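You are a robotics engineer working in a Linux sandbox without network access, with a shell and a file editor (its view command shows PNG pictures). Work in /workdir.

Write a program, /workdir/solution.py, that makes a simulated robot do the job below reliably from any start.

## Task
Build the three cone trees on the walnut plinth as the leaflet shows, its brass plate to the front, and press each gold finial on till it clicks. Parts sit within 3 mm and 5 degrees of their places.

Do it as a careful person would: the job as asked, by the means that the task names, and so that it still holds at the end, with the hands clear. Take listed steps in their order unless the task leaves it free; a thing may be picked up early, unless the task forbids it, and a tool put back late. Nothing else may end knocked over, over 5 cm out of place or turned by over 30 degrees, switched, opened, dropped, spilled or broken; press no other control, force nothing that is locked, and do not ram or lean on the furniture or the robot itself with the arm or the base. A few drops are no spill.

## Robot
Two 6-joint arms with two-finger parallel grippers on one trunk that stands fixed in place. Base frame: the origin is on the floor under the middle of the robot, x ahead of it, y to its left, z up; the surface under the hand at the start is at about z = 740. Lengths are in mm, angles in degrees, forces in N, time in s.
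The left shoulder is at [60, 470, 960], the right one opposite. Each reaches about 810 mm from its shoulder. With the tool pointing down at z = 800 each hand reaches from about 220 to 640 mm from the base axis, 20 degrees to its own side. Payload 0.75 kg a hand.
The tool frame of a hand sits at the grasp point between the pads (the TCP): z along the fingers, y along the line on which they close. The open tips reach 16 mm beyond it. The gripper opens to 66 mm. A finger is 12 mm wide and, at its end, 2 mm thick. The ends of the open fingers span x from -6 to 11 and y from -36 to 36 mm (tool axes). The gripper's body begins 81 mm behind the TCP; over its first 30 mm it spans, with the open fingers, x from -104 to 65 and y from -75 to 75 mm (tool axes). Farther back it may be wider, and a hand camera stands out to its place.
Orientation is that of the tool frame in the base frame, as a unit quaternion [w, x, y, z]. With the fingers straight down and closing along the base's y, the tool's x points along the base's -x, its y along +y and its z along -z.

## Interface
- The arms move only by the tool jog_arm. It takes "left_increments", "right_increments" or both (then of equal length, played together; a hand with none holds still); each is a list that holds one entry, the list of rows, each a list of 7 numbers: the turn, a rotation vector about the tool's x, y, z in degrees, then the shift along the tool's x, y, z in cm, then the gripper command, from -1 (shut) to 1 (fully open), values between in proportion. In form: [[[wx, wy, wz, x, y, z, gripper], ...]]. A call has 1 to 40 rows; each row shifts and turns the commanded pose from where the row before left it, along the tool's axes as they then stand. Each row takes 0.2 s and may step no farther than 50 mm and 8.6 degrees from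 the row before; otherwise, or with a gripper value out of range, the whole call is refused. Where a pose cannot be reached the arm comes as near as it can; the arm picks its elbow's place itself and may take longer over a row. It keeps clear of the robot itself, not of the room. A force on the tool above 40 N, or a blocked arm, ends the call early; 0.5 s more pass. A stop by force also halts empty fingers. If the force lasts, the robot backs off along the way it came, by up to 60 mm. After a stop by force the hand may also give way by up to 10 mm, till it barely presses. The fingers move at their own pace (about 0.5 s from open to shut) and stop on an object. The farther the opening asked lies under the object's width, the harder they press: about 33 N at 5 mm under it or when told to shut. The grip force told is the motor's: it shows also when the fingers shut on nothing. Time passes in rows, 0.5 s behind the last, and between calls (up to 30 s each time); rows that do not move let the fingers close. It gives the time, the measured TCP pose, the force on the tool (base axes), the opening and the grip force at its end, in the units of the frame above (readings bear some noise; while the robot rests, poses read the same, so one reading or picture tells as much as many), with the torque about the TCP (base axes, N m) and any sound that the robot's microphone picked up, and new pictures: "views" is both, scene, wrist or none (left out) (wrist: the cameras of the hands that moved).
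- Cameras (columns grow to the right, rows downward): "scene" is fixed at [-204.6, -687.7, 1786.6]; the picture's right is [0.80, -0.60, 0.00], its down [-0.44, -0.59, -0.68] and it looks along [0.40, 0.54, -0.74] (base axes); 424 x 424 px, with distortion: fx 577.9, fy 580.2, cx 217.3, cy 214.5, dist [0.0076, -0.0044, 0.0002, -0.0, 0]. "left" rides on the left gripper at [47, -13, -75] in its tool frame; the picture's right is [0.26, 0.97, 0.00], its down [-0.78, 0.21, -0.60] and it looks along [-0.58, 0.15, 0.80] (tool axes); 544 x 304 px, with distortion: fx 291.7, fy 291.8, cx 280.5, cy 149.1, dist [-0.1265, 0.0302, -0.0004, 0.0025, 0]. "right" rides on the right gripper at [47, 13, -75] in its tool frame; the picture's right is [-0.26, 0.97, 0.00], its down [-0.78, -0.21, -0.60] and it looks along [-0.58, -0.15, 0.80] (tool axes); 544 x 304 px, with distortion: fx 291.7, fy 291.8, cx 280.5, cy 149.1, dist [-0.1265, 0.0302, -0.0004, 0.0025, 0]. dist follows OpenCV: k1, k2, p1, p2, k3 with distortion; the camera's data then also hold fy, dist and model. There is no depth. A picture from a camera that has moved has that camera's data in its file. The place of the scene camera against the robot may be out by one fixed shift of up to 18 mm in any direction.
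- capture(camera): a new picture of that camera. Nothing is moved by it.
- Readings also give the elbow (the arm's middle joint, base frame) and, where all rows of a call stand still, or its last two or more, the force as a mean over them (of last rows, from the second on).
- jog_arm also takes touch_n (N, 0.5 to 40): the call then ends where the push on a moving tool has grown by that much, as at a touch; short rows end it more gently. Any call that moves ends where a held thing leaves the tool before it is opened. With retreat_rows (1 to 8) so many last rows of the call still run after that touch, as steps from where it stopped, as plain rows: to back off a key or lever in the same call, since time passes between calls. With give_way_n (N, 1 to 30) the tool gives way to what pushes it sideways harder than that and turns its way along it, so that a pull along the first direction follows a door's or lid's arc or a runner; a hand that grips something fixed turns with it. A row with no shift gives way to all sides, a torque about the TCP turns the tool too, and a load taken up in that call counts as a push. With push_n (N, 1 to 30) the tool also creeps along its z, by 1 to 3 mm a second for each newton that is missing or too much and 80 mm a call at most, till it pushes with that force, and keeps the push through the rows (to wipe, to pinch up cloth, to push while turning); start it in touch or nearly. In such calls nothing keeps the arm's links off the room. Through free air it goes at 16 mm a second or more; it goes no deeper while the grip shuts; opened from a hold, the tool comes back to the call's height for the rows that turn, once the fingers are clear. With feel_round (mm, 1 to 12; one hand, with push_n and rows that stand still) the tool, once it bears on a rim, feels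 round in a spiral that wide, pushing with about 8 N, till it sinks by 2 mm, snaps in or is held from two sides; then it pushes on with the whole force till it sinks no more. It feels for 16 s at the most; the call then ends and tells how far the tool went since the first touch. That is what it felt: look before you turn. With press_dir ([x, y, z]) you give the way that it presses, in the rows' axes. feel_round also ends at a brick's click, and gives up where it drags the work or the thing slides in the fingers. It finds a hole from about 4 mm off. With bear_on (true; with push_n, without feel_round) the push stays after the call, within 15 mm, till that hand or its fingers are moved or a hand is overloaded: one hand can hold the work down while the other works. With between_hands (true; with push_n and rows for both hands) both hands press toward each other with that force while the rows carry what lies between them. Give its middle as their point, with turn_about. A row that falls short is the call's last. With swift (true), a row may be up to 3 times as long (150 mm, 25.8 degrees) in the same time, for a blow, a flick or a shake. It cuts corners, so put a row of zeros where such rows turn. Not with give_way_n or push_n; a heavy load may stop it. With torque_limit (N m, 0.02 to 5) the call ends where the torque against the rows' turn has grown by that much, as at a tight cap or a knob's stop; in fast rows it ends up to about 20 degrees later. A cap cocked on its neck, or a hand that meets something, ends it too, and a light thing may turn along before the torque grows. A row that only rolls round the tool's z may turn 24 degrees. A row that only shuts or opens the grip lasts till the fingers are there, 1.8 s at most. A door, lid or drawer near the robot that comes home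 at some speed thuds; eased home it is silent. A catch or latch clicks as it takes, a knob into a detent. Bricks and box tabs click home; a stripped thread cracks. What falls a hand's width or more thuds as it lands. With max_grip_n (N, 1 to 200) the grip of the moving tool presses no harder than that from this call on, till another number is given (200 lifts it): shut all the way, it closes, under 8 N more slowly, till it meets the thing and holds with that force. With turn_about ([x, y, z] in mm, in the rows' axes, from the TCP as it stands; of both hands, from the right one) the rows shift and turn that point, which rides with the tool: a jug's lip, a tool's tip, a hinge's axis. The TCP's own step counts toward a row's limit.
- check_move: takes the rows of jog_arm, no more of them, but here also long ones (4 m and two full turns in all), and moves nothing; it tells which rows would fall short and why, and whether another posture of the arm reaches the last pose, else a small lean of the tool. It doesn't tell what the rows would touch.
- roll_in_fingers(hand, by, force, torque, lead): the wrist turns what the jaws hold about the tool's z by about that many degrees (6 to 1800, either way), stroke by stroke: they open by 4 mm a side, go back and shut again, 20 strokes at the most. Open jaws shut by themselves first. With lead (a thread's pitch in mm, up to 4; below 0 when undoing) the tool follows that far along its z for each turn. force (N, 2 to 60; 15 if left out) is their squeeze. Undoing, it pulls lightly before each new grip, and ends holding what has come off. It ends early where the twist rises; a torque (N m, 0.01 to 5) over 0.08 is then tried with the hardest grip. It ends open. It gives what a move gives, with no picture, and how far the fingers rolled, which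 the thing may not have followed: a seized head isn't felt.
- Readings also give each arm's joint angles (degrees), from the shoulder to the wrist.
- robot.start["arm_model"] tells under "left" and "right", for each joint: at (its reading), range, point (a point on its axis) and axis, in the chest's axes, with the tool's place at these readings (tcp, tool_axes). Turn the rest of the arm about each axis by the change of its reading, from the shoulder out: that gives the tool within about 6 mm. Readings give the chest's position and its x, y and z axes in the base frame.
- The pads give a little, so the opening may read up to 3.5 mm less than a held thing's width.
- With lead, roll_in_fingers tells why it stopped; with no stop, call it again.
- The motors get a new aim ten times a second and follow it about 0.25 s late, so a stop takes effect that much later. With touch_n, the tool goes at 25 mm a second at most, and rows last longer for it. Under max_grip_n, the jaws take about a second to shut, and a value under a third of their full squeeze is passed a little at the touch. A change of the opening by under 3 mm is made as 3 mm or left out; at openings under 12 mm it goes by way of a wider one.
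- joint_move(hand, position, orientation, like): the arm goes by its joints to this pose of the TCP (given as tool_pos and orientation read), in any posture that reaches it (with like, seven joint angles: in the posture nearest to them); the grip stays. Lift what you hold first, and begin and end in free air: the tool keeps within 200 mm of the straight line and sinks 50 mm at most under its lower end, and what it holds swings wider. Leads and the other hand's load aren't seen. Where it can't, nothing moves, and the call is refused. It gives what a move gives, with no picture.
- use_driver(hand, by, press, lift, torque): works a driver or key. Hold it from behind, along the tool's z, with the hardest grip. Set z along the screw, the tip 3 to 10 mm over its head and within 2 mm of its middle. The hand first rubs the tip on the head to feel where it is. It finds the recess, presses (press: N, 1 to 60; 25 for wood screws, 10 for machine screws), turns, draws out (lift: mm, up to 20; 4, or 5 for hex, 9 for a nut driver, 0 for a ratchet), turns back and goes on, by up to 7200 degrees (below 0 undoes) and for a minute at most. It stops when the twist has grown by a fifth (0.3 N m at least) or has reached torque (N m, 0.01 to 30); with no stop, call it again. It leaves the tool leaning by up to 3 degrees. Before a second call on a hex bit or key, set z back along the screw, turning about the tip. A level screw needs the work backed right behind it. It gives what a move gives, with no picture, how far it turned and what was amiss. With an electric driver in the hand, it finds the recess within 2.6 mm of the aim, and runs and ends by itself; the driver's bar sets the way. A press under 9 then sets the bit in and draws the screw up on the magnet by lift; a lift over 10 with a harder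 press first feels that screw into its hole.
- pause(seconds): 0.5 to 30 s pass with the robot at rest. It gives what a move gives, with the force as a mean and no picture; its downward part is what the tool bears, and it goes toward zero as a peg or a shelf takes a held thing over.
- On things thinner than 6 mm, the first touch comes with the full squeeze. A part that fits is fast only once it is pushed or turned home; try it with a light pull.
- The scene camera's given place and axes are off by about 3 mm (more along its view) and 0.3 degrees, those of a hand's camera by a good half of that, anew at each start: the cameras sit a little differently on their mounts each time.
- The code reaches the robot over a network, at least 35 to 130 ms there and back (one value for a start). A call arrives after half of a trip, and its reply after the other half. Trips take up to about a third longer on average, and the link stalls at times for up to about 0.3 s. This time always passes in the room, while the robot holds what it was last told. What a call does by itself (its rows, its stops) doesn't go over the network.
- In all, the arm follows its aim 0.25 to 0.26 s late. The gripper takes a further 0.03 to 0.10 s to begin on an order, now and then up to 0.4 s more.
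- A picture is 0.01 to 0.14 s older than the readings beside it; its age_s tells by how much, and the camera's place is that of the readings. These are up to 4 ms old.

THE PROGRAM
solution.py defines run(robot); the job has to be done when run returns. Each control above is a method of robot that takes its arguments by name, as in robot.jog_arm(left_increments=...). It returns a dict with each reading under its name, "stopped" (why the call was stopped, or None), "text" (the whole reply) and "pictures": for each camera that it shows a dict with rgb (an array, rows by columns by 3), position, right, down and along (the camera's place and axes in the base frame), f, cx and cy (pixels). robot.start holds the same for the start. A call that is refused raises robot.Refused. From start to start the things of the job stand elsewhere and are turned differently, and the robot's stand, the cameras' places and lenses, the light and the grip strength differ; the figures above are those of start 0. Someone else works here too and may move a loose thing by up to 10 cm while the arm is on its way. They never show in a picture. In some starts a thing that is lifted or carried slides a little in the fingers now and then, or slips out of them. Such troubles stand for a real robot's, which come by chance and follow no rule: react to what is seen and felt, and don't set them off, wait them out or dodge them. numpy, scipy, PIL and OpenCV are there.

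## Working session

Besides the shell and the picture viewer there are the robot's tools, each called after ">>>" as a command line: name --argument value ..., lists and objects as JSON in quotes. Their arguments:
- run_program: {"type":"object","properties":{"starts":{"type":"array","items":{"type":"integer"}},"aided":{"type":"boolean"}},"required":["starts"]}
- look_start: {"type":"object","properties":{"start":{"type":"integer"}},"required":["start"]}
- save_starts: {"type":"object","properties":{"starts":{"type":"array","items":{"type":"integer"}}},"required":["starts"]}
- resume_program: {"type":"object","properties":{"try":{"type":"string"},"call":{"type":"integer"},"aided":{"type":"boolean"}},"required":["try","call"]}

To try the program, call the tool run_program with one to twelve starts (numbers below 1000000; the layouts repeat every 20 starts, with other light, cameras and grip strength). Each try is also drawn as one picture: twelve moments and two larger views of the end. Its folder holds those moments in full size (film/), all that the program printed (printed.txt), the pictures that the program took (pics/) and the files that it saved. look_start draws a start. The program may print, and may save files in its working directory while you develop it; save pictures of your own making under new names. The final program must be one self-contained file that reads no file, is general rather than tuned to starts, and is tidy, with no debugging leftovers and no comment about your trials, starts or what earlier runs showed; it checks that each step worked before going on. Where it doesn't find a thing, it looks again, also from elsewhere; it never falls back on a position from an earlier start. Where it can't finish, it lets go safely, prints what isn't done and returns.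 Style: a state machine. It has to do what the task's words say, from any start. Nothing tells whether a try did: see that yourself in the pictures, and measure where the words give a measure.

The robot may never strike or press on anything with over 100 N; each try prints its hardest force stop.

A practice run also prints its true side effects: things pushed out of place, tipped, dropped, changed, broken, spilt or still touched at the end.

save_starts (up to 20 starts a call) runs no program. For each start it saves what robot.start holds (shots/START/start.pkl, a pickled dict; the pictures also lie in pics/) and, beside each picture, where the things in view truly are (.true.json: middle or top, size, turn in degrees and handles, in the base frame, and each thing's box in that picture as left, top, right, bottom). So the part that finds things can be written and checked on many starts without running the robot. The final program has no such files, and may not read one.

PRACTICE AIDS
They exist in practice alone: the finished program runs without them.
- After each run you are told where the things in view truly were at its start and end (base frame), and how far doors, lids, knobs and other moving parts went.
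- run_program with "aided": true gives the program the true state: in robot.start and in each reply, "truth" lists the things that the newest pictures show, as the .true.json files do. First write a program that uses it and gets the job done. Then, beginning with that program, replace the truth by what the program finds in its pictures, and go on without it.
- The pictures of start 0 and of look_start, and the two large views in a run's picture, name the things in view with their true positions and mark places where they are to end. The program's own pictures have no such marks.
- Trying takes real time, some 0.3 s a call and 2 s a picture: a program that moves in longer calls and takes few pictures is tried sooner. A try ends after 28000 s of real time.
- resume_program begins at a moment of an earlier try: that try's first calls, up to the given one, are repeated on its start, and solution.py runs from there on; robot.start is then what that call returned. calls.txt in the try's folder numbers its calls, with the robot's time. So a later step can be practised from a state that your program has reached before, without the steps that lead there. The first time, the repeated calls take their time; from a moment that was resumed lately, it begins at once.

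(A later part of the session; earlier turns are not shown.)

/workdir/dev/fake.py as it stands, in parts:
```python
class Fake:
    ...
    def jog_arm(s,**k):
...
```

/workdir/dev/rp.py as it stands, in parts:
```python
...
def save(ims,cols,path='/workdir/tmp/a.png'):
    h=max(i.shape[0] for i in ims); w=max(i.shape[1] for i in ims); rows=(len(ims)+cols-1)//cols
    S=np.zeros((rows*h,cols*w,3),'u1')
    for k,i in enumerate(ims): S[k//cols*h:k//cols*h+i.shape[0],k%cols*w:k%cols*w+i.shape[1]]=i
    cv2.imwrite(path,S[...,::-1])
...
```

```bash
cd /workdir && cat src/55_scene*; ls runs/059_start881412/pics | sed -n 40,80p; cat runs/059_start881412/pics/107_*.json; echo; cat runs/059_start881412/pics/089_*.json
```

```text
# ----------------------------------------------------------------------------- the work place

ROBOT_BODY = [Block((0, 0, 810), (352, 1400, 50)), Block((60, 470, 900), (130, 130, 220)),
              Block((60, -470, 900), (130, 130, 220))]


# How far the rod's tip stands out of a cone that is right down, and how high other parts may sit.
PROTRUSION = 12.5
MOST_HEIGHT = {"rod": 4.0, "spool": 4.0, "disc": 4.0, "cone": 1.6, "collar": 6.0, "finial": 4.5}


def measured(shape, guess, views, spread):
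    """The pose of a shape that has to be there, pivoted at its top."""
    pose, support = fit_pose(shape, guess, views, spread, shape.height)
    if support < 0.3:
        raise Trouble("the tree was not seen")
    return pose


def tenon_in(cone, views):
    """The pose of the rod's tip that stands out of a cone, and how well the pictures bear it out."""
    guess = Pose(cone.top() + (PROTRUSION - TENON_LENGTH) * UP)
    return fit_pose(TENON, guess, views, (0.9, 0.9, 1.5, 0.5, 0.5, 0), TENON_LENGTH)


def collar_on(cone, views):
    """The pose of a collar on a cone, by the step in whiteness at its upper rim, and that step's share of the white."""
    heights = np.arange(-54.0, -8)
    points = cone.top() + (10.5 - cone.kind.taper * heights)[:, None, None] * RING + heights[:, None, None] * UP
    whites, counts = np.zeros(len(heights)), np.zeros(len(heights))
    for view in views:
        seen = view.sees(points) & (RING @ unit((view.eye - cone.top()) * [1, 1, 0]) > 0.5)
        whites += (sample(view.light, view.project(points)).min(-1) * seen).sum(1)
        counts += seen.sum(1)
    whites, counts = (np.convolve(sums, np.ones(10), "valid") for sums in (whites, counts))
    bands, enough = whites / np.maximum(counts, 1), counts > 30
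    steps = (bands[:-10] - bands[10:]) * enough[:-10] * enough[10:]
    rim = steps.argmax()
    return Pose(cone.top() + (heights[rim + 10] - COLLAR.height) * UP), steps[rim] / (bands[rim] + 0.01)


def tree_fits(plan, hole, kinds):
    """For each part of a tree, its pose in a survey's pictures and how well they bear it out."""
    fits = []
    for kind in kinds:
        guess = Pose(hole + kind.seat * UP)
        views = nearest_views(plan.views, guess.at(kind.grip), 8)
        if kind.role == "collar":
            fits.append(collar_on(Part(kinds[CONE_STEP], fits[CONE_STEP][0]), views))
        else:
            fits.append(fit_pose(kind.shape, guess, views, (2.2, 2.2, 0.5, 0.2, 0.2, 0), kind.shape.height))
    return fits


class Scene:
    """What is known of the table: the plinth with its trees, the loose parts and what else stands there."""

    def __init__(self, holes, plan):
        self.trees = [[], [], []]
        self.clicked = set()
        self.place_plinth(np.array(holes[:3]) * [1, 1, 0] + PLINTH_TOP * UP)
        self.take_stock(plan)

    def place_plinth(self, holes):
        self.holes, across = holes, unit(holes[2] - holes[0])
        self.plinth = Block(holes[1] - 14 * UP, (98, 328, 28), np.column_stack([np.cross(across, UP), across, UP]))
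        for hole, parts in zip(holes, self.trees):
            for part in parts:
                part.pose = Pose(hole + part.kind.seat * UP)

    def see_trees(self, plan):
        """Finds the plinth afresh, strikes off top parts that are gone, and measures what has play on finished trees."""
        self.place_plinth(find_plinth(plan, self.plinth))
        for tree, parts in enumerate(self.trees):
            fits = tree_fits(plan, self.holes[tree], [step[tree] for step in LEAFLET[:len(parts) + 1]])
            while parts and max(support for _, support in fits[len(parts) - 1:]) < 0.24:
                parts.pop()
                self.clicked.discard(tree)
            if len(parts) == len(LEAFLET):
                for step in CONE_STEP, FINIAL_STEP:
                    parts[step].pose = fits[step][0]

    def askew(self, limit):
        """The parts, with their trees, that stand farther than that off their holes."""
        return [(tree, part) for tree, parts in enumerate(self.trees) for part in parts
                if np.linalg.norm((part.middle() - self.holes[tree])[:2]) > limit]

    def things(self):
        return [self.plinth, self.rack, self.leaflet] + self.loose + [part for tree in self.trees for part in tree]

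    def floor_at(self, points):
        """The height of the table, board or plinth under some points."""
        over_board, over_plinth = (block.beyond(points)[..., :2].max(-1) < 0 for block in (self.board, self.plinth))
        return np.where(over_plinth, PLINTH_TOP, np.where(over_board, BOARD_TOP, TABLE_TOP))

    def step(self):
        """The leaflet's step that is under way."""
        return min(len(parts) for parts in self.trees)

    def wanted(self):
        """The kinds that this step still calls for, by their trees."""
        step = self.step()
        return {tree: LEAFLET[step][tree] for tree, parts in enumerate(self.trees) if len(parts) == step < len(LEAFLET)}

    def missing(self, role, held=None):
        """The kinds of that role whose parts are not held, built in or known to lie somewhere."""
        kinds = [kind for step in LEAFLET for kind in step if kind.role == role]
        for part in self.things() + [held]:
            same = [kind for kind in kinds if isinstance(part, Part) and kind.name == part.kind.name]
            if same:
                kinds.remove(same[0])
        return kinds

    def take_stock(self, plan, held=None):
        """Finds the loose parts afresh."""
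        self.board = find_board(plan)
        self.rack = find_rack(plan, self.plinth)
        self.leaflet = find_leaflet(plan, self.rack)
        self.loose = []
        self.loose += find_rods(plan, self.rack, self.missing("rod", held))
        for role in ("cone", "spool", "disc", "collar", "finial"):
            kinds = self.missing(role, held)
            for name in dict.fromkeys(kind.name for kind in kinds):
                same = [kind for kind in kinds if kind.name == name]
                self.loose += find_upright(plan, same[0], self.board, self.things(), len(same))
        for role in ("cone", "rod", "spool", "disc", "collar", "finial"):
            for kind in self.missing(role, held):
                self.loose += find_fallen(plan, kind, self.things())

    def way_onto(self, tree):
        """The pose in which a tree's next part belongs, and where its foot meets the tree on the way down."""
        hole, parts = self.holes[tree], self.trees[tree]
        return Pose(hole + LEAFLET[len(parts)][tree].seat * UP), parts[0].top() if parts else hole

    def threaded_on(self, part):
        """The tree that a loose part hangs or stands on, or None."""
        offsets = part.pose.foot - self.holes
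        trees = np.flatnonzero(np.hypot(offsets[:, 0], offsets[:, 1]) < 12)
        return int(trees[0]) if len(trees) and part.stands() else None

    def see_top(self, tree, views):
        """Measures, in close views, where the next part meets a tree: its hole, or its rod's tip."""
        parts, spread = self.trees[tree], (2.5, 2.5, 0.8, 0.8, 0.8, 0)
        if not parts:
            self.holes[tree] = measured(HOLE, Pose(self.holes[tree]), views, spread[:3] + (0, 0, 0)).foot
            return
        rod = parts[0]
        if len(parts) > CONE_STEP:
            cone = parts[CONE_STEP]
            cone.pose = measured(cone.kind.shape, cone.pose, views, spread)
            tenon, support = tenon_in(cone, views)
            top = tenon.at(TENON_LENGTH) if support > 0.3 else cone.top() + PROTRUSION * UP
        else:
            guess = Pose(rod.top() - ROD_TOP.height * rod.pose.axis, rod.pose.axis)
            top = measured(ROD_TOP, guess, views, spread).at(ROD_TOP.height)
        aside = (top - self.holes[tree]) * [1, 1, 0]
        self.holes[tree] += unit(aside) * max(np.linalg.norm(aside) - 4.5, 0)
        axis = unit(top - self.holes[tree] + 11 * UP)
        rod.pose = Pose(top - rod.kind.shape.height * axis, axis)

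    def places_on(self, tree, kind):
        """The poses in which a part may have come to rest on a tree: in its place, or caught on the rod's shoulder."""
        seat, entry = self.way_onto(tree)
        return [seat] + [Pose(entry - TENON_LENGTH * UP)] * (kind.role in ("spool", "disc"))

    def see_placed(self, tree, kind, views):
        """The part of that kind, if close views show it on a tree."""
        if kind.role == "collar":
            pose, contrast = collar_on(self.trees[tree][CONE_STEP], views)
            return Part(kind, pose) if contrast > 0.5 else None
        spread, pivot = ((1, 1, 1, 1, 1, 0), 11) if kind.role == "rod" else ((2, 2, 2.5, 2, 2, 0), kind.grip)
        for guess in self.places_on(tree, kind):
            pose, support = fit_pose(kind.shape, guess, views, spread, pivot)
            if support > 0.33:
                return Part(kind, pose)
        return None

    def sits(self, tree, part, views):
        """Whether a part that was seen on a tree is right down and upright."""
        role = part.kind.role
        height = part.pose.foot[2] - self.way_onto(tree)[0].foot[2]
        if role == "cone":
            tenon, support = tenon_in(part, views)
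            height = part.top()[2] + PROTRUSION - tenon.at(TENON_LENGTH)[2] if support > 0.35 else height - 2
        return height < MOST_HEIGHT[role] and angle_between(part.pose.axis, UP) < (12 if role == "finial" else 6)


def gaps(points, things):
    """The distance of points from the nearest of some things, up to FAR."""
    flat = points.reshape(-1, 3)
    x, y, z = np.ascontiguousarray(flat.T)
    gap = np.full(len(flat), FAR)
    for thing in things:
        low, high = thing.bounds()
        near = np.flatnonzero((z < high[2] + FAR) & (y > low[1] - FAR) & (y < high[1] + FAR))
        near = near[(x[near] > low[0] - FAR) & (x[near] < high[0] + FAR)]
        if len(near):
            gap[near] = np.minimum(gap[near], thing.distance(flat[near]))
    return gap.reshape(points.shape[:-1])


def arm_blocks(kin, q):
    """Boxes round an arm's hand and forearm."""
    elbow, wrist, fore, _ = kin.chain(q)
    rot, pos = kin.pose(q)
    return [Block(pos + rot @ [-22, 0, -115], (180, 150, 264), rot), Block((elbow + wrist) / 2, (100, 100, 400), fore)]


class Space:
    """How much room one hand has among the things, at a given opening and with its load."""

    def __init__(self, kin, things, opening, load=None):
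        self.kin, self.things = kin, things
        self.fingers, self.body = gripper_points(round(opening), kin.side)
        if load is not None:
            self.fingers = np.vstack([self.fingers, load.surface()])
        self.solids = gripper_solids(round(opening), kin.side)
        self.rods = [np.linspace(thing.pose.foot, thing.top(), 25) for thing in things
                     if isinstance(thing, Part) and thing.kind.role == "rod"]

    def measure(self, q):
        """For each posture the least gap to any thing, and the lowest point of fingers and load."""
        rot, pos = self.kin.pose(q)
        elbow, wrist, _, _ = self.kin.chain(q)
        fingers, body = (points @ np.swapaxes(rot, 1, 2) + pos[:, None] for points in (self.fingers, self.body))
        forearm = wrist[:, None] + np.linspace(0, 0.8, 7)[:, None] * (elbow - wrist)[:, None]
        forearm = (forearm[:, :, None] + 45 * np.vstack([np.eye(3), -np.eye(3)])).reshape(len(q), -1, 3)
        gap = gaps(np.concatenate([fingers, body, forearm], 1), self.things).min(1)
        for rod in self.rods:  # A rod is thin enough to pass between the gripper's points.
            spine = (rod - pos[:, None]) @ rot
            gap[np.min([solid.distance(spine) for solid in self.solids], (0, 2)) < 3] = 0
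        return np.minimum(gap, body[..., 2].min(1) - BOARD_TOP), fingers[..., 2].min(1)

    def room(self, q):
        gap, lowest = self.measure(q)
        return np.minimum(gap, lowest - BOARD_TOP)

    def along(self, rots, places, floor=BOARD_TOP + 1):
        """For ways of tool poses (way, pose), the joint angles and each way's least gap; -1 if barred."""
        q = self.kin.joints(rots, places)
        fine = ((q > JOINT_LOW + 3) & (q < JOINT_HIGH - 3)).all((1, 2))
        least = np.full(len(q), -1.0)
        if fine.any():
            gap, lowest = (v.reshape(-1, q.shape[1]).min(1) for v in self.measure(q[fine].reshape(-1, 6)))
            least[fine] = np.where(lowest > floor, gap, -1)
        return q, least

    def route(self, start, goal, margin):
        """Corners of a free way in joint space, or None."""
        ends = np.array([start, goal])
        rots, places = self.kin.pose(ends)
        slack = np.minimum(self.room(ends), margin) - 1.5
        nodes = [ends, self.high_postures()]
        for rot, pos in zip(rots, places):
            inward = unit((self.kin.shoulder - pos) * [1, 1, 0])
            shifts = [up * UP + back * way for up in (0, 50, 110, 190, 270) for way in (-rot[:, 2], inward)
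                      for back in (0, 60, 140)]
            nodes.append(self.kin.joints(rot, pos + np.unique(shifts, axis=0)))
        nodes = np.vstack(nodes)
        nodes = np.vstack([ends, nodes[2:][~np.isnan(nodes[2:]).any(1)]])

        def free(q):
            reach = np.linalg.norm(self.kin.pose(q)[1][:, None] - places, axis=-1)
            return self.room(q) >= np.minimum((slack + 0.1 * reach).min(1), margin)

        nodes = nodes[free(nodes) | (np.arange(len(nodes)) < 2)]
        cost = np.linalg.norm((nodes[:, None] - nodes) * JOINT_LEVERS, axis=-1) + 25
        checked = set()
        for _ in range(250):
            before = dijkstra(cost, indices=1, return_predecessors=True)[1]
            if before[0] < 0:
                return None
            path = [0]
            while path[-1] != 1:
                path.append(before[path[-1]])
            for a, b in zip(path, path[1:]):
                if (a, b) not in checked:
                    t = np.linspace(0, 1, int(cost[a, b] / 12) + 2)[1:-1, None]
                    if not free(nodes[a] + t * (nodes[b] - nodes[a])).all():
                        cost[a, b] = cost[b, a] = 0
                        break
                    checked.add((a, b))
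            else:
                return nodes[path[1:]]
        return None

    def high_postures(self):
        azimuth, lean, x, y, z = np.random.default_rng(0).uniform(
            (-30, -10, 230, -480, 1000), (100, 50, 500, 60, 1150), (90, 5)).T
        side = self.kin.side
        return self.kin.joints(attitude(side * azimuth, lean), np.column_stack([x, side * y, z]))
045_right.png
047_right.json
047_right.png
050_right.json
050_right.png
052_right.json
052_right.png
055_right.json
055_right.png
057_right.json
057_right.png
064_left.json
064_left.png
066_left.json
066_left.png
070_left.json
070_left.png
082_left.json
082_left.png
085_left.json
085_left.png
097_left.json
097_left.png
1000_left.json
1000_left.png
1002_left.json
1002_left.png
1004_left.json
1004_left.png
1006_left.json
1006_left.png
1008_left.json
1008_left.png
1010_left.json
1010_left.png
1012_left.json
1012_left.png
1014_left.json
1014_left.png
1017_left.json
1017_left.png
{"position": [295.2, -60.6, 862.6], "right": [0.6702, 0.7244, -0.1616], "down": [0.3301, -0.0959, 0.9391], "along": [0.6648, -0.6827, -0.3034], "f": 291.7, "cx": 280.5, "cy": 149.1, "fy": 291.8, "dist": [-0.1265, 0.0302, -0.0004, 0.0025, 0], "model": "radial", "age_s": 0.044}cat: 'runs/059_start881412/pics/089_*.json': No such file or directory
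```

```bash
cd /workdir && sed -n '50,115p' runs/059_start881412/calls.txt | tr '\n' ';'; echo; ls runs/059_start881412/pics | grep json | sort -n | sed -n 18,40p | tr '\n' ' '; cat src/50_hand*; cat > solution.py <<'E'
def run(robot):
    r = robot.capture(camera="left")
    for k in ("t","left_tool_pos","left_orientation","left_force","left_opening","left_joint angles"):
        print(k, robot.start.get(k), r.get(k))
    for t in r.get("truth", []):
        if "rod" in str(t.get("name")) or "plinth" in str(t.get("name")):
            print(t)
E
```

```text
50 104.8 s jog_arm;51 104.9 s capture;52 107.0 s jog_arm;53 107.2 s capture;54 110.1 s jog_arm;55 111.3 s jog_arm;56 111.4 s capture;57 112.9 s jog_arm;58 113.9 s jog_arm;59 114.8 s jog_arm;60 115.6 s jog_arm;61 117.4 s jog_arm;62 118.5 s jog_arm;63 119.5 s jog_arm;64 120.7 s jog_arm;65 121.8 s jog_arm;66 122.8 s jog_arm;67 122.9 s capture;68 126.5 s jog_arm;69 126.6 s capture;70 127.4 s jog_arm;71 128.3 s jog_arm;72 129.1 s jog_arm;73 129.9 s jog_arm;74 130.9 s jog_arm;75 131.7 s jog_arm;76 132.5 s jog_arm;77 133.5 s jog_arm;78 134.6 s jog_arm;79 135.7 s jog_arm;80 135.8 s capture;81 136.7 s jog_arm;82 137.5 s jog_arm;83 138.3 s jog_arm;84 139.2 s jog_arm;85 140.2 s jog_arm;86 141.2 s jog_arm;87 142.3 s jog_arm;88 143.5 s jog_arm;89 143.6 s capture;90 144.4 s jog_arm;91 145.3 s jog_arm;92 146.1 s jog_arm;93 146.9 s jog_arm;94 147.8 s jog_arm;95 148.6 s jog_arm;96 149.4 s jog_arm;97 150.5 s jog_arm;98 151.7 s jog_arm;99 152.7 s jog_arm;100 154.0 s jog_arm;101 155.2 s jog_arm;102 156.4 s jog_arm;103 157.7 s jog_arm;104 158.9 s jog_arm;105 160.3 s jog_arm;106 162.0 s jog_arm;107 162.1 s capture;108 165.0 s jog_arm;109 169.2 s jog_arm;110 170.2 s jog_arm;111 170.4 s capture;112 170.5 s capture;113 174.8 s jog_arm;114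 174.9 s capture;115 177.6 s jog_arm;
040_right.json 043_right.json 045_right.json 047_right.json 050_right.json 052_right.json 055_right.json 057_right.json 064_left.json 066_left.json 070_left.json 082_left.json 085_left.json 097_left.json 107_left.json 127_left.json 132_left.json 133_right.json 135_left.json 137_left.json 140_left.json 145_left.json 147_left.json 

# ----------------------------------------------------------------------------- moving a hand

FRICTION = np.array([0.17, 0.37, 0.42, 0.16, 0.25, 0.18])
STIFFNESS = np.radians([43.0, 265.0, 227.0, 10.0, 37.0, 10.4])
# How far the joints give under the arm's weight when the upper arm, and when the forearm, is level.
DROOP = np.array([[0, 1.08, 0, 0, 0, 0], [0, 0.80, 0.37, 0, 0, 0]])
SHOULDER_JOINT = np.arange(6) == 1
FULL_OPENING = 66.0
SLIDE = 3.0


class Hand:
    """Moves one arm. Each command leads the joints by the angles that weight and friction take up."""

    def __init__(self, robot, name):
        self.robot, self.name = robot, name
        self.kin = Kinematics(1 if name == "right" else -1)
        self.grip = 1.0
        self.lead = self.sense = self.sliding = np.zeros(6)
        self.clicked = False
        self.mounts = []
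        self.view = None
        self.read(robot.start)

    def read(self, reply):
        self.reply = reply
        w, x, y, z = reply[self.name + "_orientation"]
        self.told = Rotation.from_quat([x, y, z, w]).as_matrix(), np.array(reply[self.name + "_tool_pos"], float)
        self.q = self.kin.read_joints(*self.told)
        if np.isnan(self.q).any():
            self.q = np.delete(np.array(reply[self.name + "_joint angles"], float), 2)
        self.opening = float(reply[self.name + "_opening"])
        self.heard = "".join(line for line in reply["text"].splitlines() if line.startswith("heard"))
        self.clicked |= "snap" in self.heard or "click" in self.heard

    def pose(self):
        return self.kin.pose(self.q)

    def picture(self):
        """A new picture; each also tells once more how the camera is given to sit on the tool."""
        picture = self.robot.capture(camera=self.name)["pictures"][self.name]
        view, (rot, pos) = View(picture), self.told
        self.mounts.append((rot.T @ view.rot, (view.eye - pos) @ rot))
        return picture

    def fix_mount(self):
        rots, places = zip(*self.mounts)
        self.kin.mount = Rotation.from_matrix(rots).mean().as_matrix(), np.mean(places, 0)

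    def look(self):
        self.view = HandView(self.picture(), self.kin, self.opening)
        self.q = self.view.q
        return self.view

    def friction(self, q):
        """The shoulder's friction grows with the arm's reach."""
        reach = np.linalg.norm((self.kin.chain(q)[1] - self.kin.shoulder)[:2])
        return FRICTION + np.array([0, 0.00163 * reach, 0, 0, 0, 0])

    def rows_to(self, aims):
        """The rows that lead from the last command through some sets of joint angles."""
        track = [self.q + self.lead]
        for aim in aims:
            rot, pos = self.kin.read_pose(np.array([track[-1], aim]))
            size = max(np.linalg.norm(pos[1] - pos[0]) / 42, np.linalg.norm(turn_of(rot[0].T @ rot[1])) / 7.5)
            track += list(np.linspace(track[-1], aim, int(size) + 2)[1:])
        track = np.array(track)
        slopes = np.column_stack([track[:, 1] + UPPER_BEND, track[:, 1] + track[:, 2]])
        rot, pos = self.kin.read_pose(track - np.sin(np.radians(slopes)) @ DROOP)
        return [[*turn_of(rot[i].T @ rot[i + 1]), *((pos[i + 1] - pos[i]) @ rot[i] / 10), self.grip]
                for i in range(len(track) - 1)]

    def send(self, aims, rest=0, **options):
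        """Commands the joint angles in turn, and then so many rows of rest."""
        rows = np.array(self.rows_to(aims) + [[0, 0, 0, 0, 0, 0, self.grip]] * rest, float).tolist()
        before, command = self.q, aims[-1] if len(aims) else self.q + self.lead
        for i in range(0, len(rows), 40):
            try:
                self.read(self.robot.jog_arm(**{self.name + "_increments": [rows[i:i + 40]]}, views="none", **options))
            except self.robot.Refused as refusal:
                raise Trouble(f"a move was refused: {refusal}") from refusal
            stop = self.reply["stopped"] or "out of reach" * ("out of reach" in self.reply["text"])
            if stop:
                self.lead = self.sliding = np.zeros(6)
                raise Trouble(f"the {self.name} arm stopped early: {stop}")
        self.lead = command - self.q
        self.sliding = self.sense * (self.sense * (self.q - before) * JOINT_LEVERS > SLIDE)

    def make_up(self, share, expected=0.0):
        """Has the next commands make up for a share of the joints' lag that friction doesn't explain."""
        lag, friction = self.lead - expected, self.friction(self.q)
        explained = np.where(self.sliding != 0, self.sliding * friction, np.clip(lag, -friction, friction))
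        self.lead = self.lead - share * (lag - explained)
        return share * (lag - explained)

    def aims_for(self, track):
        """The commands under which the joints follow a track of joint angles."""
        ways = np.diff(np.vstack([self.q, track]), axis=0) * JOINT_LEVERS
        senses = np.clip(ways * len(track) / 0.3, -1, 1)
        self.sense = np.trunc(senses[-1])
        return [q + sense * self.friction(q) for q, sense in zip(track, senses)]

    def joints(self, rot, pos):
        q = self.kin.joints(rot, pos)
        if np.isnan(q).any():
            raise Trouble(f"a place is out of the {self.name} arm's reach")
        return q

    def slide(self, rot, pos, step=12.0, free=True, **options):
        """Moves the tool along the straight way to a true pose; free tells that it meets nothing."""
        rot0, pos0 = self.pose()
        swing, length = turn_of(rot @ rot0.T), np.linalg.norm(pos - pos0)
        count = int(max(length / step, np.linalg.norm(swing) / 4)) + 1
        t = np.arange(1, count + 1)[:, None] / count
        self.send(self.aims_for(self.joints(turn(t * swing) @ rot0, pos0 + t * (pos - pos0))), **options)
        if free:
            self.make_up(0.45 if length < 30 else 0.8)

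    def settle(self, rot, pos, within, tries):
        """Corrects till the tool is at the pose."""
        for _ in range(tries):
            if np.linalg.norm((self.pose()[1] - pos) / within) < 1:
                break
            self.slide(rot, pos)

    def give(self, q, contact):
        """How far the joints give for each newton with which a point of the tool pushes down."""
        rots, places = self.kin.pose(q + 0.01 * np.vstack([np.zeros(6), np.eye(6)]))
        heights = (places + rots @ contact)[:, 2] / 1000
        return (heights[0] - heights[1:]) / np.radians(0.01) / STIFFNESS

    def press(self, rot, pos, contact, hardest, slack):
        """Pushes down ever harder, till something is heard or the tool has sunk by slack under its place.

        The shoulder alone moves, so that friction holds the other joints where they are."""
        aim = goal = self.joints(rot, pos * [1, 1, 0] + self.pose()[1] * UP)
        with contextlib.suppress(Trouble):
            for forces in np.linspace(0, hardest, 25)[1:].reshape(-1, 2):
                aim = np.where(SHOULDER_JOINT, self.q + self.friction(self.q), aim)
                self.send(aim + np.outer(forces, self.give(goal, contact)))
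                if self.heard or self.pose()[1][2] < pos[2] - slack:
                    break
                aim = aim - (self.q - goal) / 2
            self.relax()

    def relax(self):
        """Stops pushing on whatever the tool touches."""
        count = int(np.linalg.norm(self.lead * JOINT_LEVERS) / 8) + 1
        self.send(np.linspace(self.q + self.lead, self.q, count + 1)[1:])

    def travel(self, corners):
        """Runs along straight lines in joint space, slowly at both ends."""
        corners = np.vstack([self.q, corners])
        fine = np.vstack([np.linspace(a, b, 60, endpoint=False) for a, b in zip(corners, corners[1:])] + [corners[-1]])
        rot, pos = self.kin.read_pose(fine)
        swing = np.linalg.norm(turn_of(np.swapaxes(rot[:-1], 1, 2) @ rot[1:]), axis=1)
        steps = np.maximum(np.linalg.norm(np.diff(pos, axis=0), axis=1), 5 * swing) + 1e-6
        done = np.cumsum(steps) - steps / 2
        speed = np.minimum(32, 10 + 0.4 * np.minimum(done, steps.sum() - done))
        clock = np.concatenate([[0], np.cumsum(steps / speed)])
        ticks = np.linspace(0, clock[-1], int(clock[-1]) + 2)[1:]
        self.send(self.aims_for(np.column_stack([np.interp(ticks, clock, angles) for angles in fine.T])), rest=1)
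        self.make_up(1.0)

    def set_opening(self, width, rest=2, **options):
        self.grip = float(np.clip(2 * width / FULL_OPENING - 1, -1, 1))
        self.send([], rest, **options)
```

>>> resume_program --try "059_start881412" --call 106 --aided true

```text
start 881412: the program ran to its end; ended at 162 s after 1 calls; force stops 0; side effects: tr rod2 is still touched; picture: runs/060_start881412/film.png
truly, at the start (base frame, mm): medium rod middle [490.0, -80.0, 832.0], turned -90.0 degrees; wooden spool middle [230.0, 90.0, 763.0], turned -90.0 degrees; medium disc middle [270.0, 209.0, 756.0], turned 106.0 degrees; striped tree cone middle [355.0, -265.0, 796.0], turned -90.0 degrees; daisy collar middle [472.0, 365.0, 756.0], turned -176.0 degrees; long rod middle [490.0, 60.0, 842.0], turned -90.0 degrees; wooden spool middle [446.0, -37.0, 763.0], turned 155.0 degrees; large disc middle [508.0, 269.0, 756.0], turned -21.0 degrees; paisley tree cone middle [475.0, -265.0, 806.0], turned -20.0 degrees; daisy collar middle [368.0, 428.0, 756.0], turned -28.0 degrees; short rod middle [490.0, -10.0, 822.0], turned -90.0 degrees; wooden spool middle [274.0, -41.0, 763.0], turned 87.0 degrees; small disc middle [378.0, 206.0, 756.0], turned -101.0 degrees; brocade tree cone middle [240.0, -265.0, 786.0], turned 50.0 degrees; daisy collar middle [267.0, 398.0, 756.0], turned -171.0 degrees; gold finial middle [432.0, -371.0, 757.0], turned -52.0 degrees
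truly, at the end (base frame, mm): medium rod middle [490.0, -80.0, 832.0], turned -90.0 degrees; wooden spool middle [230.0, 90.0, 763.0], turned -90.0 degrees; medium disc middle [270.0, 209.0, 756.0], turned 106.0 degrees; striped tree cone middle [355.0, -265.0, 796.0], turned -90.0 degrees; daisy collar middle [472.0, 365.0, 756.0], turned -176.0 degrees; long rod middle [490.0, 60.0, 842.0], turned -90.0 degrees; wooden spool middle [446.0, -37.0, 763.0], turned 155.0 degrees; large disc middle [508.0, 269.0, 756.0], turned -21.0 degrees; paisley tree cone middle [475.0, -265.0, 806.0], turned -20.0 degrees; daisy collar middle [368.0, 428.0, 756.0], turned -28.0 degrees; short rod middle [356.0, -116.0, 860.0], turned -138.0 degrees; wooden spool middle [274.0, -41.0, 763.0], turned 87.0 degrees; small disc middle [378.0, 206.0, 756.0], turned -101.0 degrees; brocade tree cone middle [240.0, -265.0, 786.0], turned 50.0 degrees; daisy collar middle [267.0, 398.0, 756.0], turned -171.0 degrees; gold finial middle [355.0, -380.0, 761.0], turned -90.0 degrees
t 162.0 None
left_tool_pos [351.0, -117.4, 836.3] None
left_orientation [0.279, 0.432, 0.843, -0.161] None
left_force [-0.4, 1.2, -9.8] None
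left_opening 8.7 None
left_joint angles [65.1, 47.5, 0.0, 66.9, -10.0, 28.7, 18.0] None
{'name': 'medium rod', 'centre': [490.0, -80.0, 832.0], 'size': [10.0, 10.0, 172.0], 'yaw': -90.0, 'tilt': 0, 'foot_top_z': [746.0, 917.0]}
{'name': 'long rod', 'centre': [490.0, 60.0, 842.0], 'size': [10.0, 10.0, 192.0], 'yaw': -90.0, 'tilt': 0, 'foot_top_z': [746.0, 937.0]}
{'name': 'short rod', 'centre': [356.0, -116.0, 860.0], 'size': [10.0, 10.0, 152.0], 'yaw': -138.0, 'tilt': 3, 'foot_top_z': [784.0, 936.0]}
```

```bash
cd /workdir && cp tmp/solution_058.py solution.py && python3 - <<'E'
from PIL import Image
import glob
d='runs/059_start881412/pics/'
names=['082_left','085_left','097_left','107_left','127_left','132_left','133_right','135_left']
W=Image.new('RGB',(544*2,304*4))
for i,n in enumerate(names):
    W.paste(Image.open(d+n+'.png'),((i%2)*544,(i//2)*304))
W.save('tmp/a.png')
E
ls runs/060_start881412/film
```

```text
00_0s.png
01_16s.png
02_30s.png
03_44s.png
04_60s.png
05_74s.png
06_81s.png
07_105s.png
08_117s.png
09_134s.png
10_149s.png
11_162s.png
```

View /workdir/tmp/a.png

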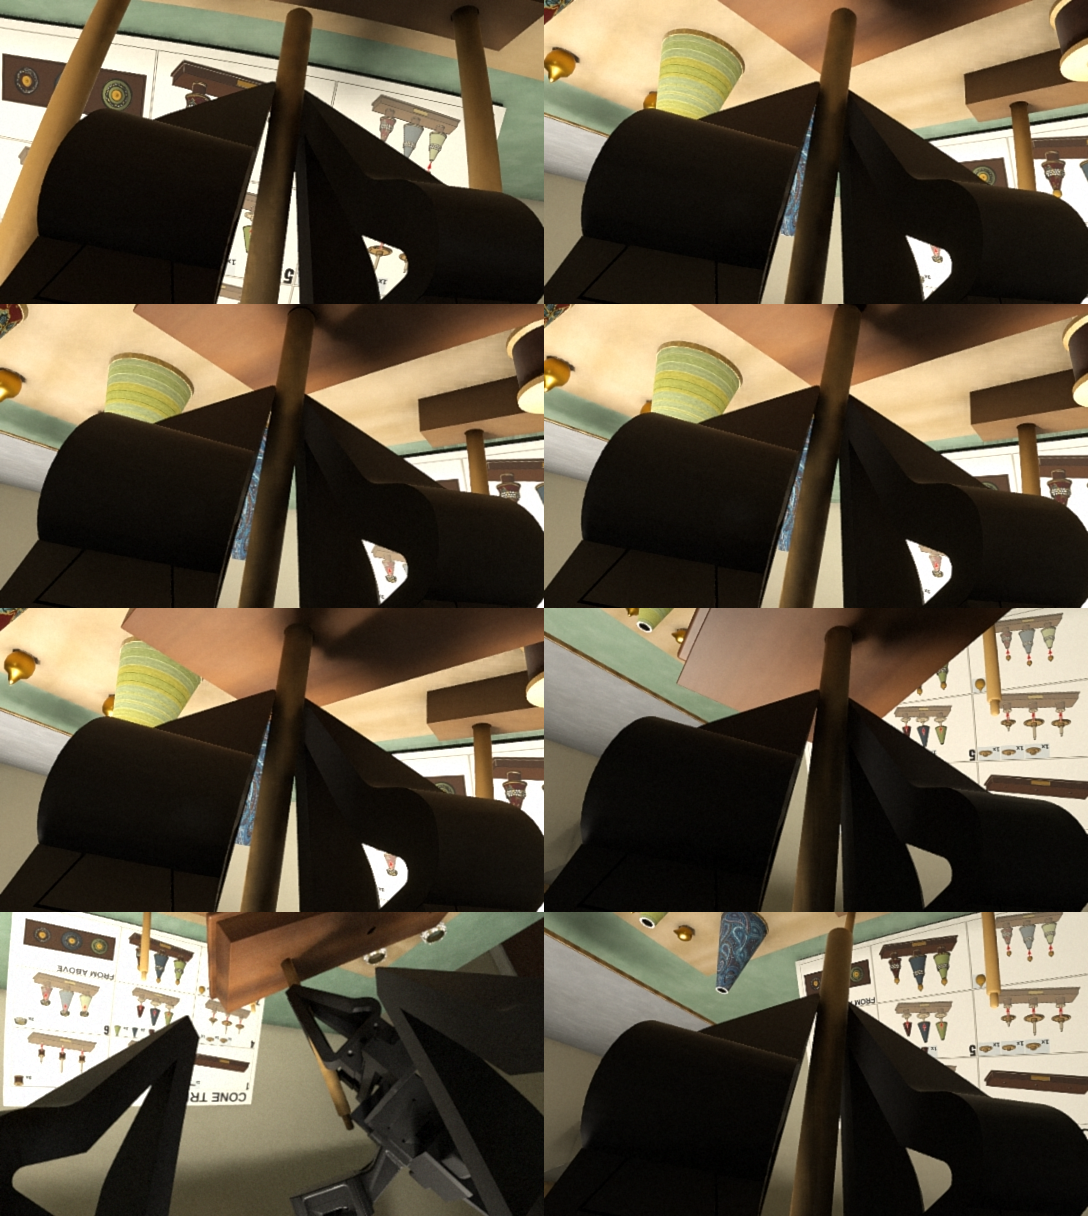

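```bash
cd /workdir && cat > solution.py <<'E'
def run(robot):
    def tell(r):
        print([r.get(k) for k in ("t","left_tool_pos","left_orientation","left_force","left_opening")])
        for t in r.get("truth", []):
            if "short rod" in str(t.get("name")):
                print(t)
    tell(robot.start)
    tell(robot.capture(camera="left"))
    tell(robot.jog_arm(left_increments=[[[0,0,0,0,0,0,-0.55]]*3], views="wrist"))
    tell(robot.jog_arm(left_increments=[[[0,0,0,0,0,0,-0.1]]*3], views="wrist"))
E
cat runs/059_start881250/printed.txt; grep -l "rod did not go all" runs/0[3-5]*/printed.txt; grep -n "rod" src/37_parts*
```

```text
trouble: the medium rod did not go all the way down
trouble: the spool was not seen where it had been
runs/039_start103/printed.txt
runs/044_start103/printed.txt
runs/059_start881250/printed.txt
runs/059_start881412/printed.txt
8:def rod_shape(length):
29:ROD_TOP = rod_shape(60)
58:def rod(name, length):
59:    return Kind(name, "rod", rod_shape(length), (), -22.0, max(44, length - 132), 7, 9.9, 32, 200)
82:    [rod("short rod", 151.5), rod("long rod", 191.5), rod("medium rod", 171.5)],
```

>>> resume_program --try "059_start881412" --call 103 --aided true

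```text
start 881412: the program ran to its end; ended at 162 s after 3 calls; force stops 0; side effects: none; picture: runs/061_start881412/film.png
truly, at the start (base frame, mm): medium rod middle [490.0, -80.0, 832.0], turned -90.0 degrees; wooden spool middle [230.0, 90.0, 763.0], turned -90.0 degrees; medium disc middle [270.0, 209.0, 756.0], turned 106.0 degrees; striped tree cone middle [355.0, -265.0, 796.0], turned -90.0 degrees; daisy collar middle [472.0, 365.0, 756.0], turned -176.0 degrees; long rod middle [490.0, 60.0, 842.0], turned -90.0 degrees; wooden spool middle [446.0, -37.0, 763.0], turned 155.0 degrees; large disc middle [508.0, 269.0, 756.0], turned -21.0 degrees; paisley tree cone middle [475.0, -265.0, 806.0], turned -20.0 degrees; daisy collar middle [368.0, 428.0, 756.0], turned -28.0 degrees; short rod middle [490.0, -10.0, 822.0], turned -90.0 degrees; wooden spool middle [274.0, -41.0, 763.0], turned 87.0 degrees; small disc middle [378.0, 206.0, 756.0], turned -101.0 degrees; brocade tree cone middle [240.0, -265.0, 786.0], turned 50.0 degrees; daisy collar middle [267.0, 398.0, 756.0], turned -171.0 degrees; gold finial middle [432.0, -371.0, 757.0], turned -52.0 degrees
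truly, at the end (base frame, mm): medium rod middle [490.0, -80.0, 832.0], turned -90.0 degrees; wooden spool middle [230.0, 90.0, 763.0], turned -90.0 degrees; medium disc middle [270.0, 209.0, 756.0], turned 106.0 degrees; striped tree cone middle [355.0, -265.0, 796.0], turned -90.0 degrees; daisy collar middle [472.0, 365.0, 756.0], turned -176.0 degrees; long rod middle [490.0, 60.0, 842.0], turned -90.0 degrees; wooden spool middle [446.0, -37.0, 763.0], turned 155.0 degrees; large disc middle [508.0, 269.0, 756.0], turned -21.0 degrees; paisley tree cone middle [475.0, -265.0, 806.0], turned -20.0 degrees; daisy collar middle [368.0, 428.0, 756.0], turned -28.0 degrees; short rod middle [355.0, -116.0, 828.0], turned -148.0 degrees; wooden spool middle [274.0, -41.0, 763.0], turned 87.0 degrees; small disc middle [378.0, 206.0, 756.0], turned -101.0 degrees; brocade tree cone middle [240.0, -265.0, 786.0], turned 50.0 degrees; daisy collar middle [267.0, 398.0, 756.0], turned -171.0 degrees; gold finial middle [432.0, -370.0, 757.0], turned -52.0 degrees
[157.7, [353.2, -119.5, 817.9], [0.287, 0.43, 0.84, -0.164], [-4.6, 11.3, 10.7], 8.7]
{'name': 'short rod', 'centre': [360.0, -121.0, 841.0], 'size': [10.0, 10.0, 152.0], 'yaw': -138.0, 'tilt': 6, 'foot_top_z': [765.0, 917.0]}
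[None, None, None, None, None]
{'name': 'short rod', 'centre': [360.0, -121.0, 841.0], 'size': [10.0, 10.0, 152.0], 'yaw': -138.0, 'tilt': 6, 'foot_top_z': [765.0, 917.0]}
[160.1, [352.8, -119.3, 817.5], [0.286, 0.43, 0.84, -0.164], [-1.2, 3.3, 0.2], 14.7]
{'name': 'short rod', 'centre': [355.0, -117.0, 828.0], 'size': [10.0, 10.0, 152.0], 'yaw': -148.0, 'tilt': 1, 'foot_top_z': [752.0, 904.0]}
[161.6, [353.7, -119.0, 817.7], [0.289, 0.431, 0.839, -0.163], [0.5, -2.8, 0.7], 29.7]
{'name': 'short rod', 'centre': [355.0, -116.0, 828.0], 'size': [10.0, 10.0, 152.0], 'yaw': -148.0, 'tilt': 0, 'foot_top_z': [752.0, 903.0]}
```

>>> resume_program --try "059_start881412" --call 97 --aided true

```text
start 881412: the program ran to its end; ended at 154 s after 3 calls; force stops 0; side effects: none; picture: runs/062_start881412/film.png
truly, at the start (base frame, mm): medium rod middle [490.0, -80.0, 832.0], turned -90.0 degrees; wooden spool middle [230.0, 90.0, 763.0], turned -90.0 degrees; medium disc middle [270.0, 209.0, 756.0], turned 106.0 degrees; striped tree cone middle [355.0, -265.0, 796.0], turned -90.0 degrees; daisy collar middle [472.0, 365.0, 756.0], turned -176.0 degrees; long rod middle [490.0, 60.0, 842.0], turned -90.0 degrees; wooden spool middle [446.0, -37.0, 763.0], turned 155.0 degrees; large disc middle [508.0, 269.0, 756.0], turned -21.0 degrees; paisley tree cone middle [475.0, -265.0, 806.0], turned -20.0 degrees; daisy collar middle [368.0, 428.0, 756.0], turned -28.0 degrees; short rod middle [490.0, -10.0, 822.0], turned -90.0 degrees; wooden spool middle [274.0, -41.0, 763.0], turned 87.0 degrees; small disc middle [378.0, 206.0, 756.0], turned -101.0 degrees; brocade tree cone middle [240.0, -265.0, 786.0], turned 50.0 degrees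; daisy collar middle [267.0, 398.0, 756.0], turned -171.0 degrees; gold finial middle [432.0, -371.0, 757.0], turned -52.0 degrees
truly, at the end (base frame, mm): medium rod middle [490.0, -80.0, 832.0], turned -90.0 degrees; wooden spool middle [230.0, 90.0, 763.0], turned -90.0 degrees; medium disc middle [270.0, 209.0, 756.0], turned 106.0 degrees; striped tree cone middle [355.0, -265.0, 796.0], turned -90.0 degrees; daisy collar middle [472.0, 365.0, 756.0], turned -176.0 degrees; long rod middle [490.0, 60.0, 842.0], turned -90.0 degrees; wooden spool middle [446.0, -37.0, 763.0], turned 155.0 degrees; large disc middle [508.0, 269.0, 756.0], turned -21.0 degrees; paisley tree cone middle [475.0, -265.0, 806.0], turned -20.0 degrees; daisy collar middle [368.0, 428.0, 756.0], turned -28.0 degrees; short rod middle [354.0, -114.0, 828.0], turned -146.0 degrees; wooden spool middle [274.0, -41.0, 763.0], turned 87.0 degrees; small disc middle [378.0, 206.0, 756.0], turned -101.0 degrees; brocade tree cone middle [240.0, -265.0, 786.0], turned 50.0 degrees; daisy collar middle [267.0, 398.0, 756.0], turned -171.0 degrees; gold finial middle [432.0, -370.0, 757.0], turned -52.0 degrees
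[150.5, [352.2, -117.1, 818.8], [0.284, 0.427, 0.843, -0.159], [-6.1, 11.9, 5.8], 8.7]
{'name': 'short rod', 'centre': [359.0, -118.0, 842.0], 'size': [10.0, 10.0, 152.0], 'yaw': -138.0, 'tilt': 5, 'foot_top_z': [766.0, 918.0]}
[None, None, None, None, None]
{'name': 'short rod', 'centre': [359.0, -118.0, 842.0], 'size': [10.0, 10.0, 152.0], 'yaw': -138.0, 'tilt': 5, 'foot_top_z': [766.0, 918.0]}
[153.1, [351.9, -116.4, 818.0], [0.283, 0.426, 0.844, -0.159], [-1.6, 3.6, -0.6], 14.7]
{'name': 'short rod', 'centre': [354.0, -114.0, 828.0], 'size': [10.0, 10.0, 152.0], 'yaw': -146.0, 'tilt': 0, 'foot_top_z': [752.0, 904.0]}
[154.3, [352.7, -116.4, 818.2], [0.285, 0.427, 0.843, -0.158], [1.1, -1.7, -0.2], 29.7]
{'name': 'short rod', 'centre': [354.0, -114.0, 828.0], 'size': [10.0, 10.0, 152.0], 'yaw': -146.0, 'tilt': 0, 'foot_top_z': [752.0, 903.0]}
```

```bash
cd /workdir && python3 - <<'E'
L=[l.split() for l in open('runs/059_start881250/calls.txt') if l[0].isdigit()]
print(' '.join((l[0]+'C') if l[3]=='capture' else '.' for l in L[40:260]))
E
cat > solution.py <<'E'
def run(robot):
    side = "left" if robot.start["left_opening"] < 15 else "right"
    def tell(r):
        print(side, [r.get(k) for k in ("t",side+"_tool_pos",side+"_force",side+"_opening")])
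        for t in r.get("truth", []):
            if "medium rod" in str(t.get("name")):
                print(t)
    tell(robot.start)
    tell(robot.jog_arm(**{side+"_increments":[[[0,0,0,0,0,0,-0.03]]*3]}, views="wrist"))
E
grep -n -B8 -A6 "rod did not go all" runs/044_start103/printed.txt | cut -c1-220 | head -40
```

```text
41C . 43C . 45C . 47C . . . 51C . 53C . . 56C . . . . . . . . . . 67C . 69C . . . . . . . . . 79C . . . . . . . . . . . . . . 94C . 96C . 98C . . 101C . . . . . . . . . . 112C . 114C . . . . . . . . . . . . . . 129C . 131C . 133C . . 136C . . . . . . . . . . 147C . 149C . . . . . . . . 158C . . . . . . . . . . . . . . . . . . . . 179C . . . 183C 184C . 186C . 188C . 190C . 192C . . . . . . . . . . . . . . . . . 210C . . 213C . 215C . . 218C . . . . . 224C . 226C . 228C . 230C . 232C . 234C . 236C . 238C . 240C . 242C . 244C . . 247C . 249C . 251C . 253C . 255C . 257C . 259C .
1:trouble: the long rod did not go all the way down
2-p L25 12.0 True; p L44 12.0 True; w L11 2.0 True; built [2, 2, 2] calls 324 cpu 19 MB 251
```

>>> resume_program --try "059_start881250" --call 174 --aided true

```text
start 881250: the program ran to its end; ended at 239 s after 1 calls; force stops 0; side effects: tr rod0 is still touched; picture: runs/063_start881250/film.png
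truly, at the start (base frame, mm): medium rod middle [540.0, -30.0, 832.0], turned -90.0 degrees; wooden spool middle [497.0, 22.0, 763.0], turned 2.0 degrees; medium disc middle [290.0, 285.0, 756.0], turned -90.0 degrees; striped tree cone middle [405.0, -215.0, 796.0], turned -90.0 degrees; daisy collar middle [520.0, 377.0, 756.0], turned 20.0 degrees; long rod middle [540.0, 110.0, 842.0], turned -90.0 degrees; wooden spool middle [301.0, 165.0, 763.0], turned 30.0 degrees; large disc middle [499.0, 282.0, 756.0], turned -167.0 degrees; paisley tree cone middle [525.0, -215.0, 806.0], turned -20.0 degrees; daisy collar middle [431.0, 434.0, 756.0], turned 26.0 degrees; short rod middle [540.0, 40.0, 822.0], turned -90.0 degrees; wooden spool middle [569.0, -113.0, 763.0], turned -141.0 degrees; small disc middle [391.0, 330.0, 756.0], turned -173.0 degrees; brocade tree cone middle [290.0, -215.0, 786.0], turned 50.0 degrees; daisy collar middle [305.0, 410.0, 756.0], turned -90.0 degrees; gold finial middle [495.0, -330.0, 761.0], turned -90.0 degrees
truly, at the end (base frame, mm): medium rod middle [399.0, 144.0, 859.0], turned -9.0 degrees; wooden spool middle [497.0, 22.0, 763.0], turned 2.0 degrees; medium disc middle [290.0, 285.0, 756.0], turned -90.0 degrees; striped tree cone middle [405.0, -215.0, 796.0], turned -90.0 degrees; daisy collar middle [520.0, 377.0, 756.0], turned 20.0 degrees; long rod middle [405.0, 39.0, 848.0], turned -99.0 degrees; wooden spool middle [301.0, 165.0, 763.0], turned 30.0 degrees; large disc middle [499.0, 282.0, 756.0], turned -167.0 degrees; paisley tree cone middle [525.0, -215.0, 806.0], turned -20.0 degrees; daisy collar middle [431.0, 434.0, 756.0], turned 26.0 degrees; short rod middle [405.0, -66.0, 828.0], turned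 -59.0 degrees; wooden spool middle [505.0, -118.0, 763.0], turned -140.0 degrees; small disc middle [391.0, 330.0, 756.0], turned -173.0 degrees; brocade tree cone middle [290.0, -215.0, 786.0], turned 50.0 degrees; daisy collar middle [305.0, 410.0, 756.0], turned -90.0 degrees; gold finial middle [495.0, -330.0, 761.0], turned -90.0 degrees
left [236.7, [404.4, 135.9, 819.7], [0.1, 0.3, 19.7], 8.6]
{'name': 'medium rod', 'centre': [403.0, 140.0, 859.0], 'size': [10.0, 10.0, 172.0], 'yaw': -12.0, 'tilt': 5, 'foot_top_z': [773.0, 945.0]}
left [238.5, [404.8, 136.2, 820.2], [1.4, -4.9, 0.5], 31.7]
{'name': 'medium rod', 'centre': [399.0, 144.0, 859.0], 'size': [10.0, 10.0, 172.0], 'yaw': -9.0, 'tilt': 8, 'foot_top_z': [773.0, 945.0]}
```

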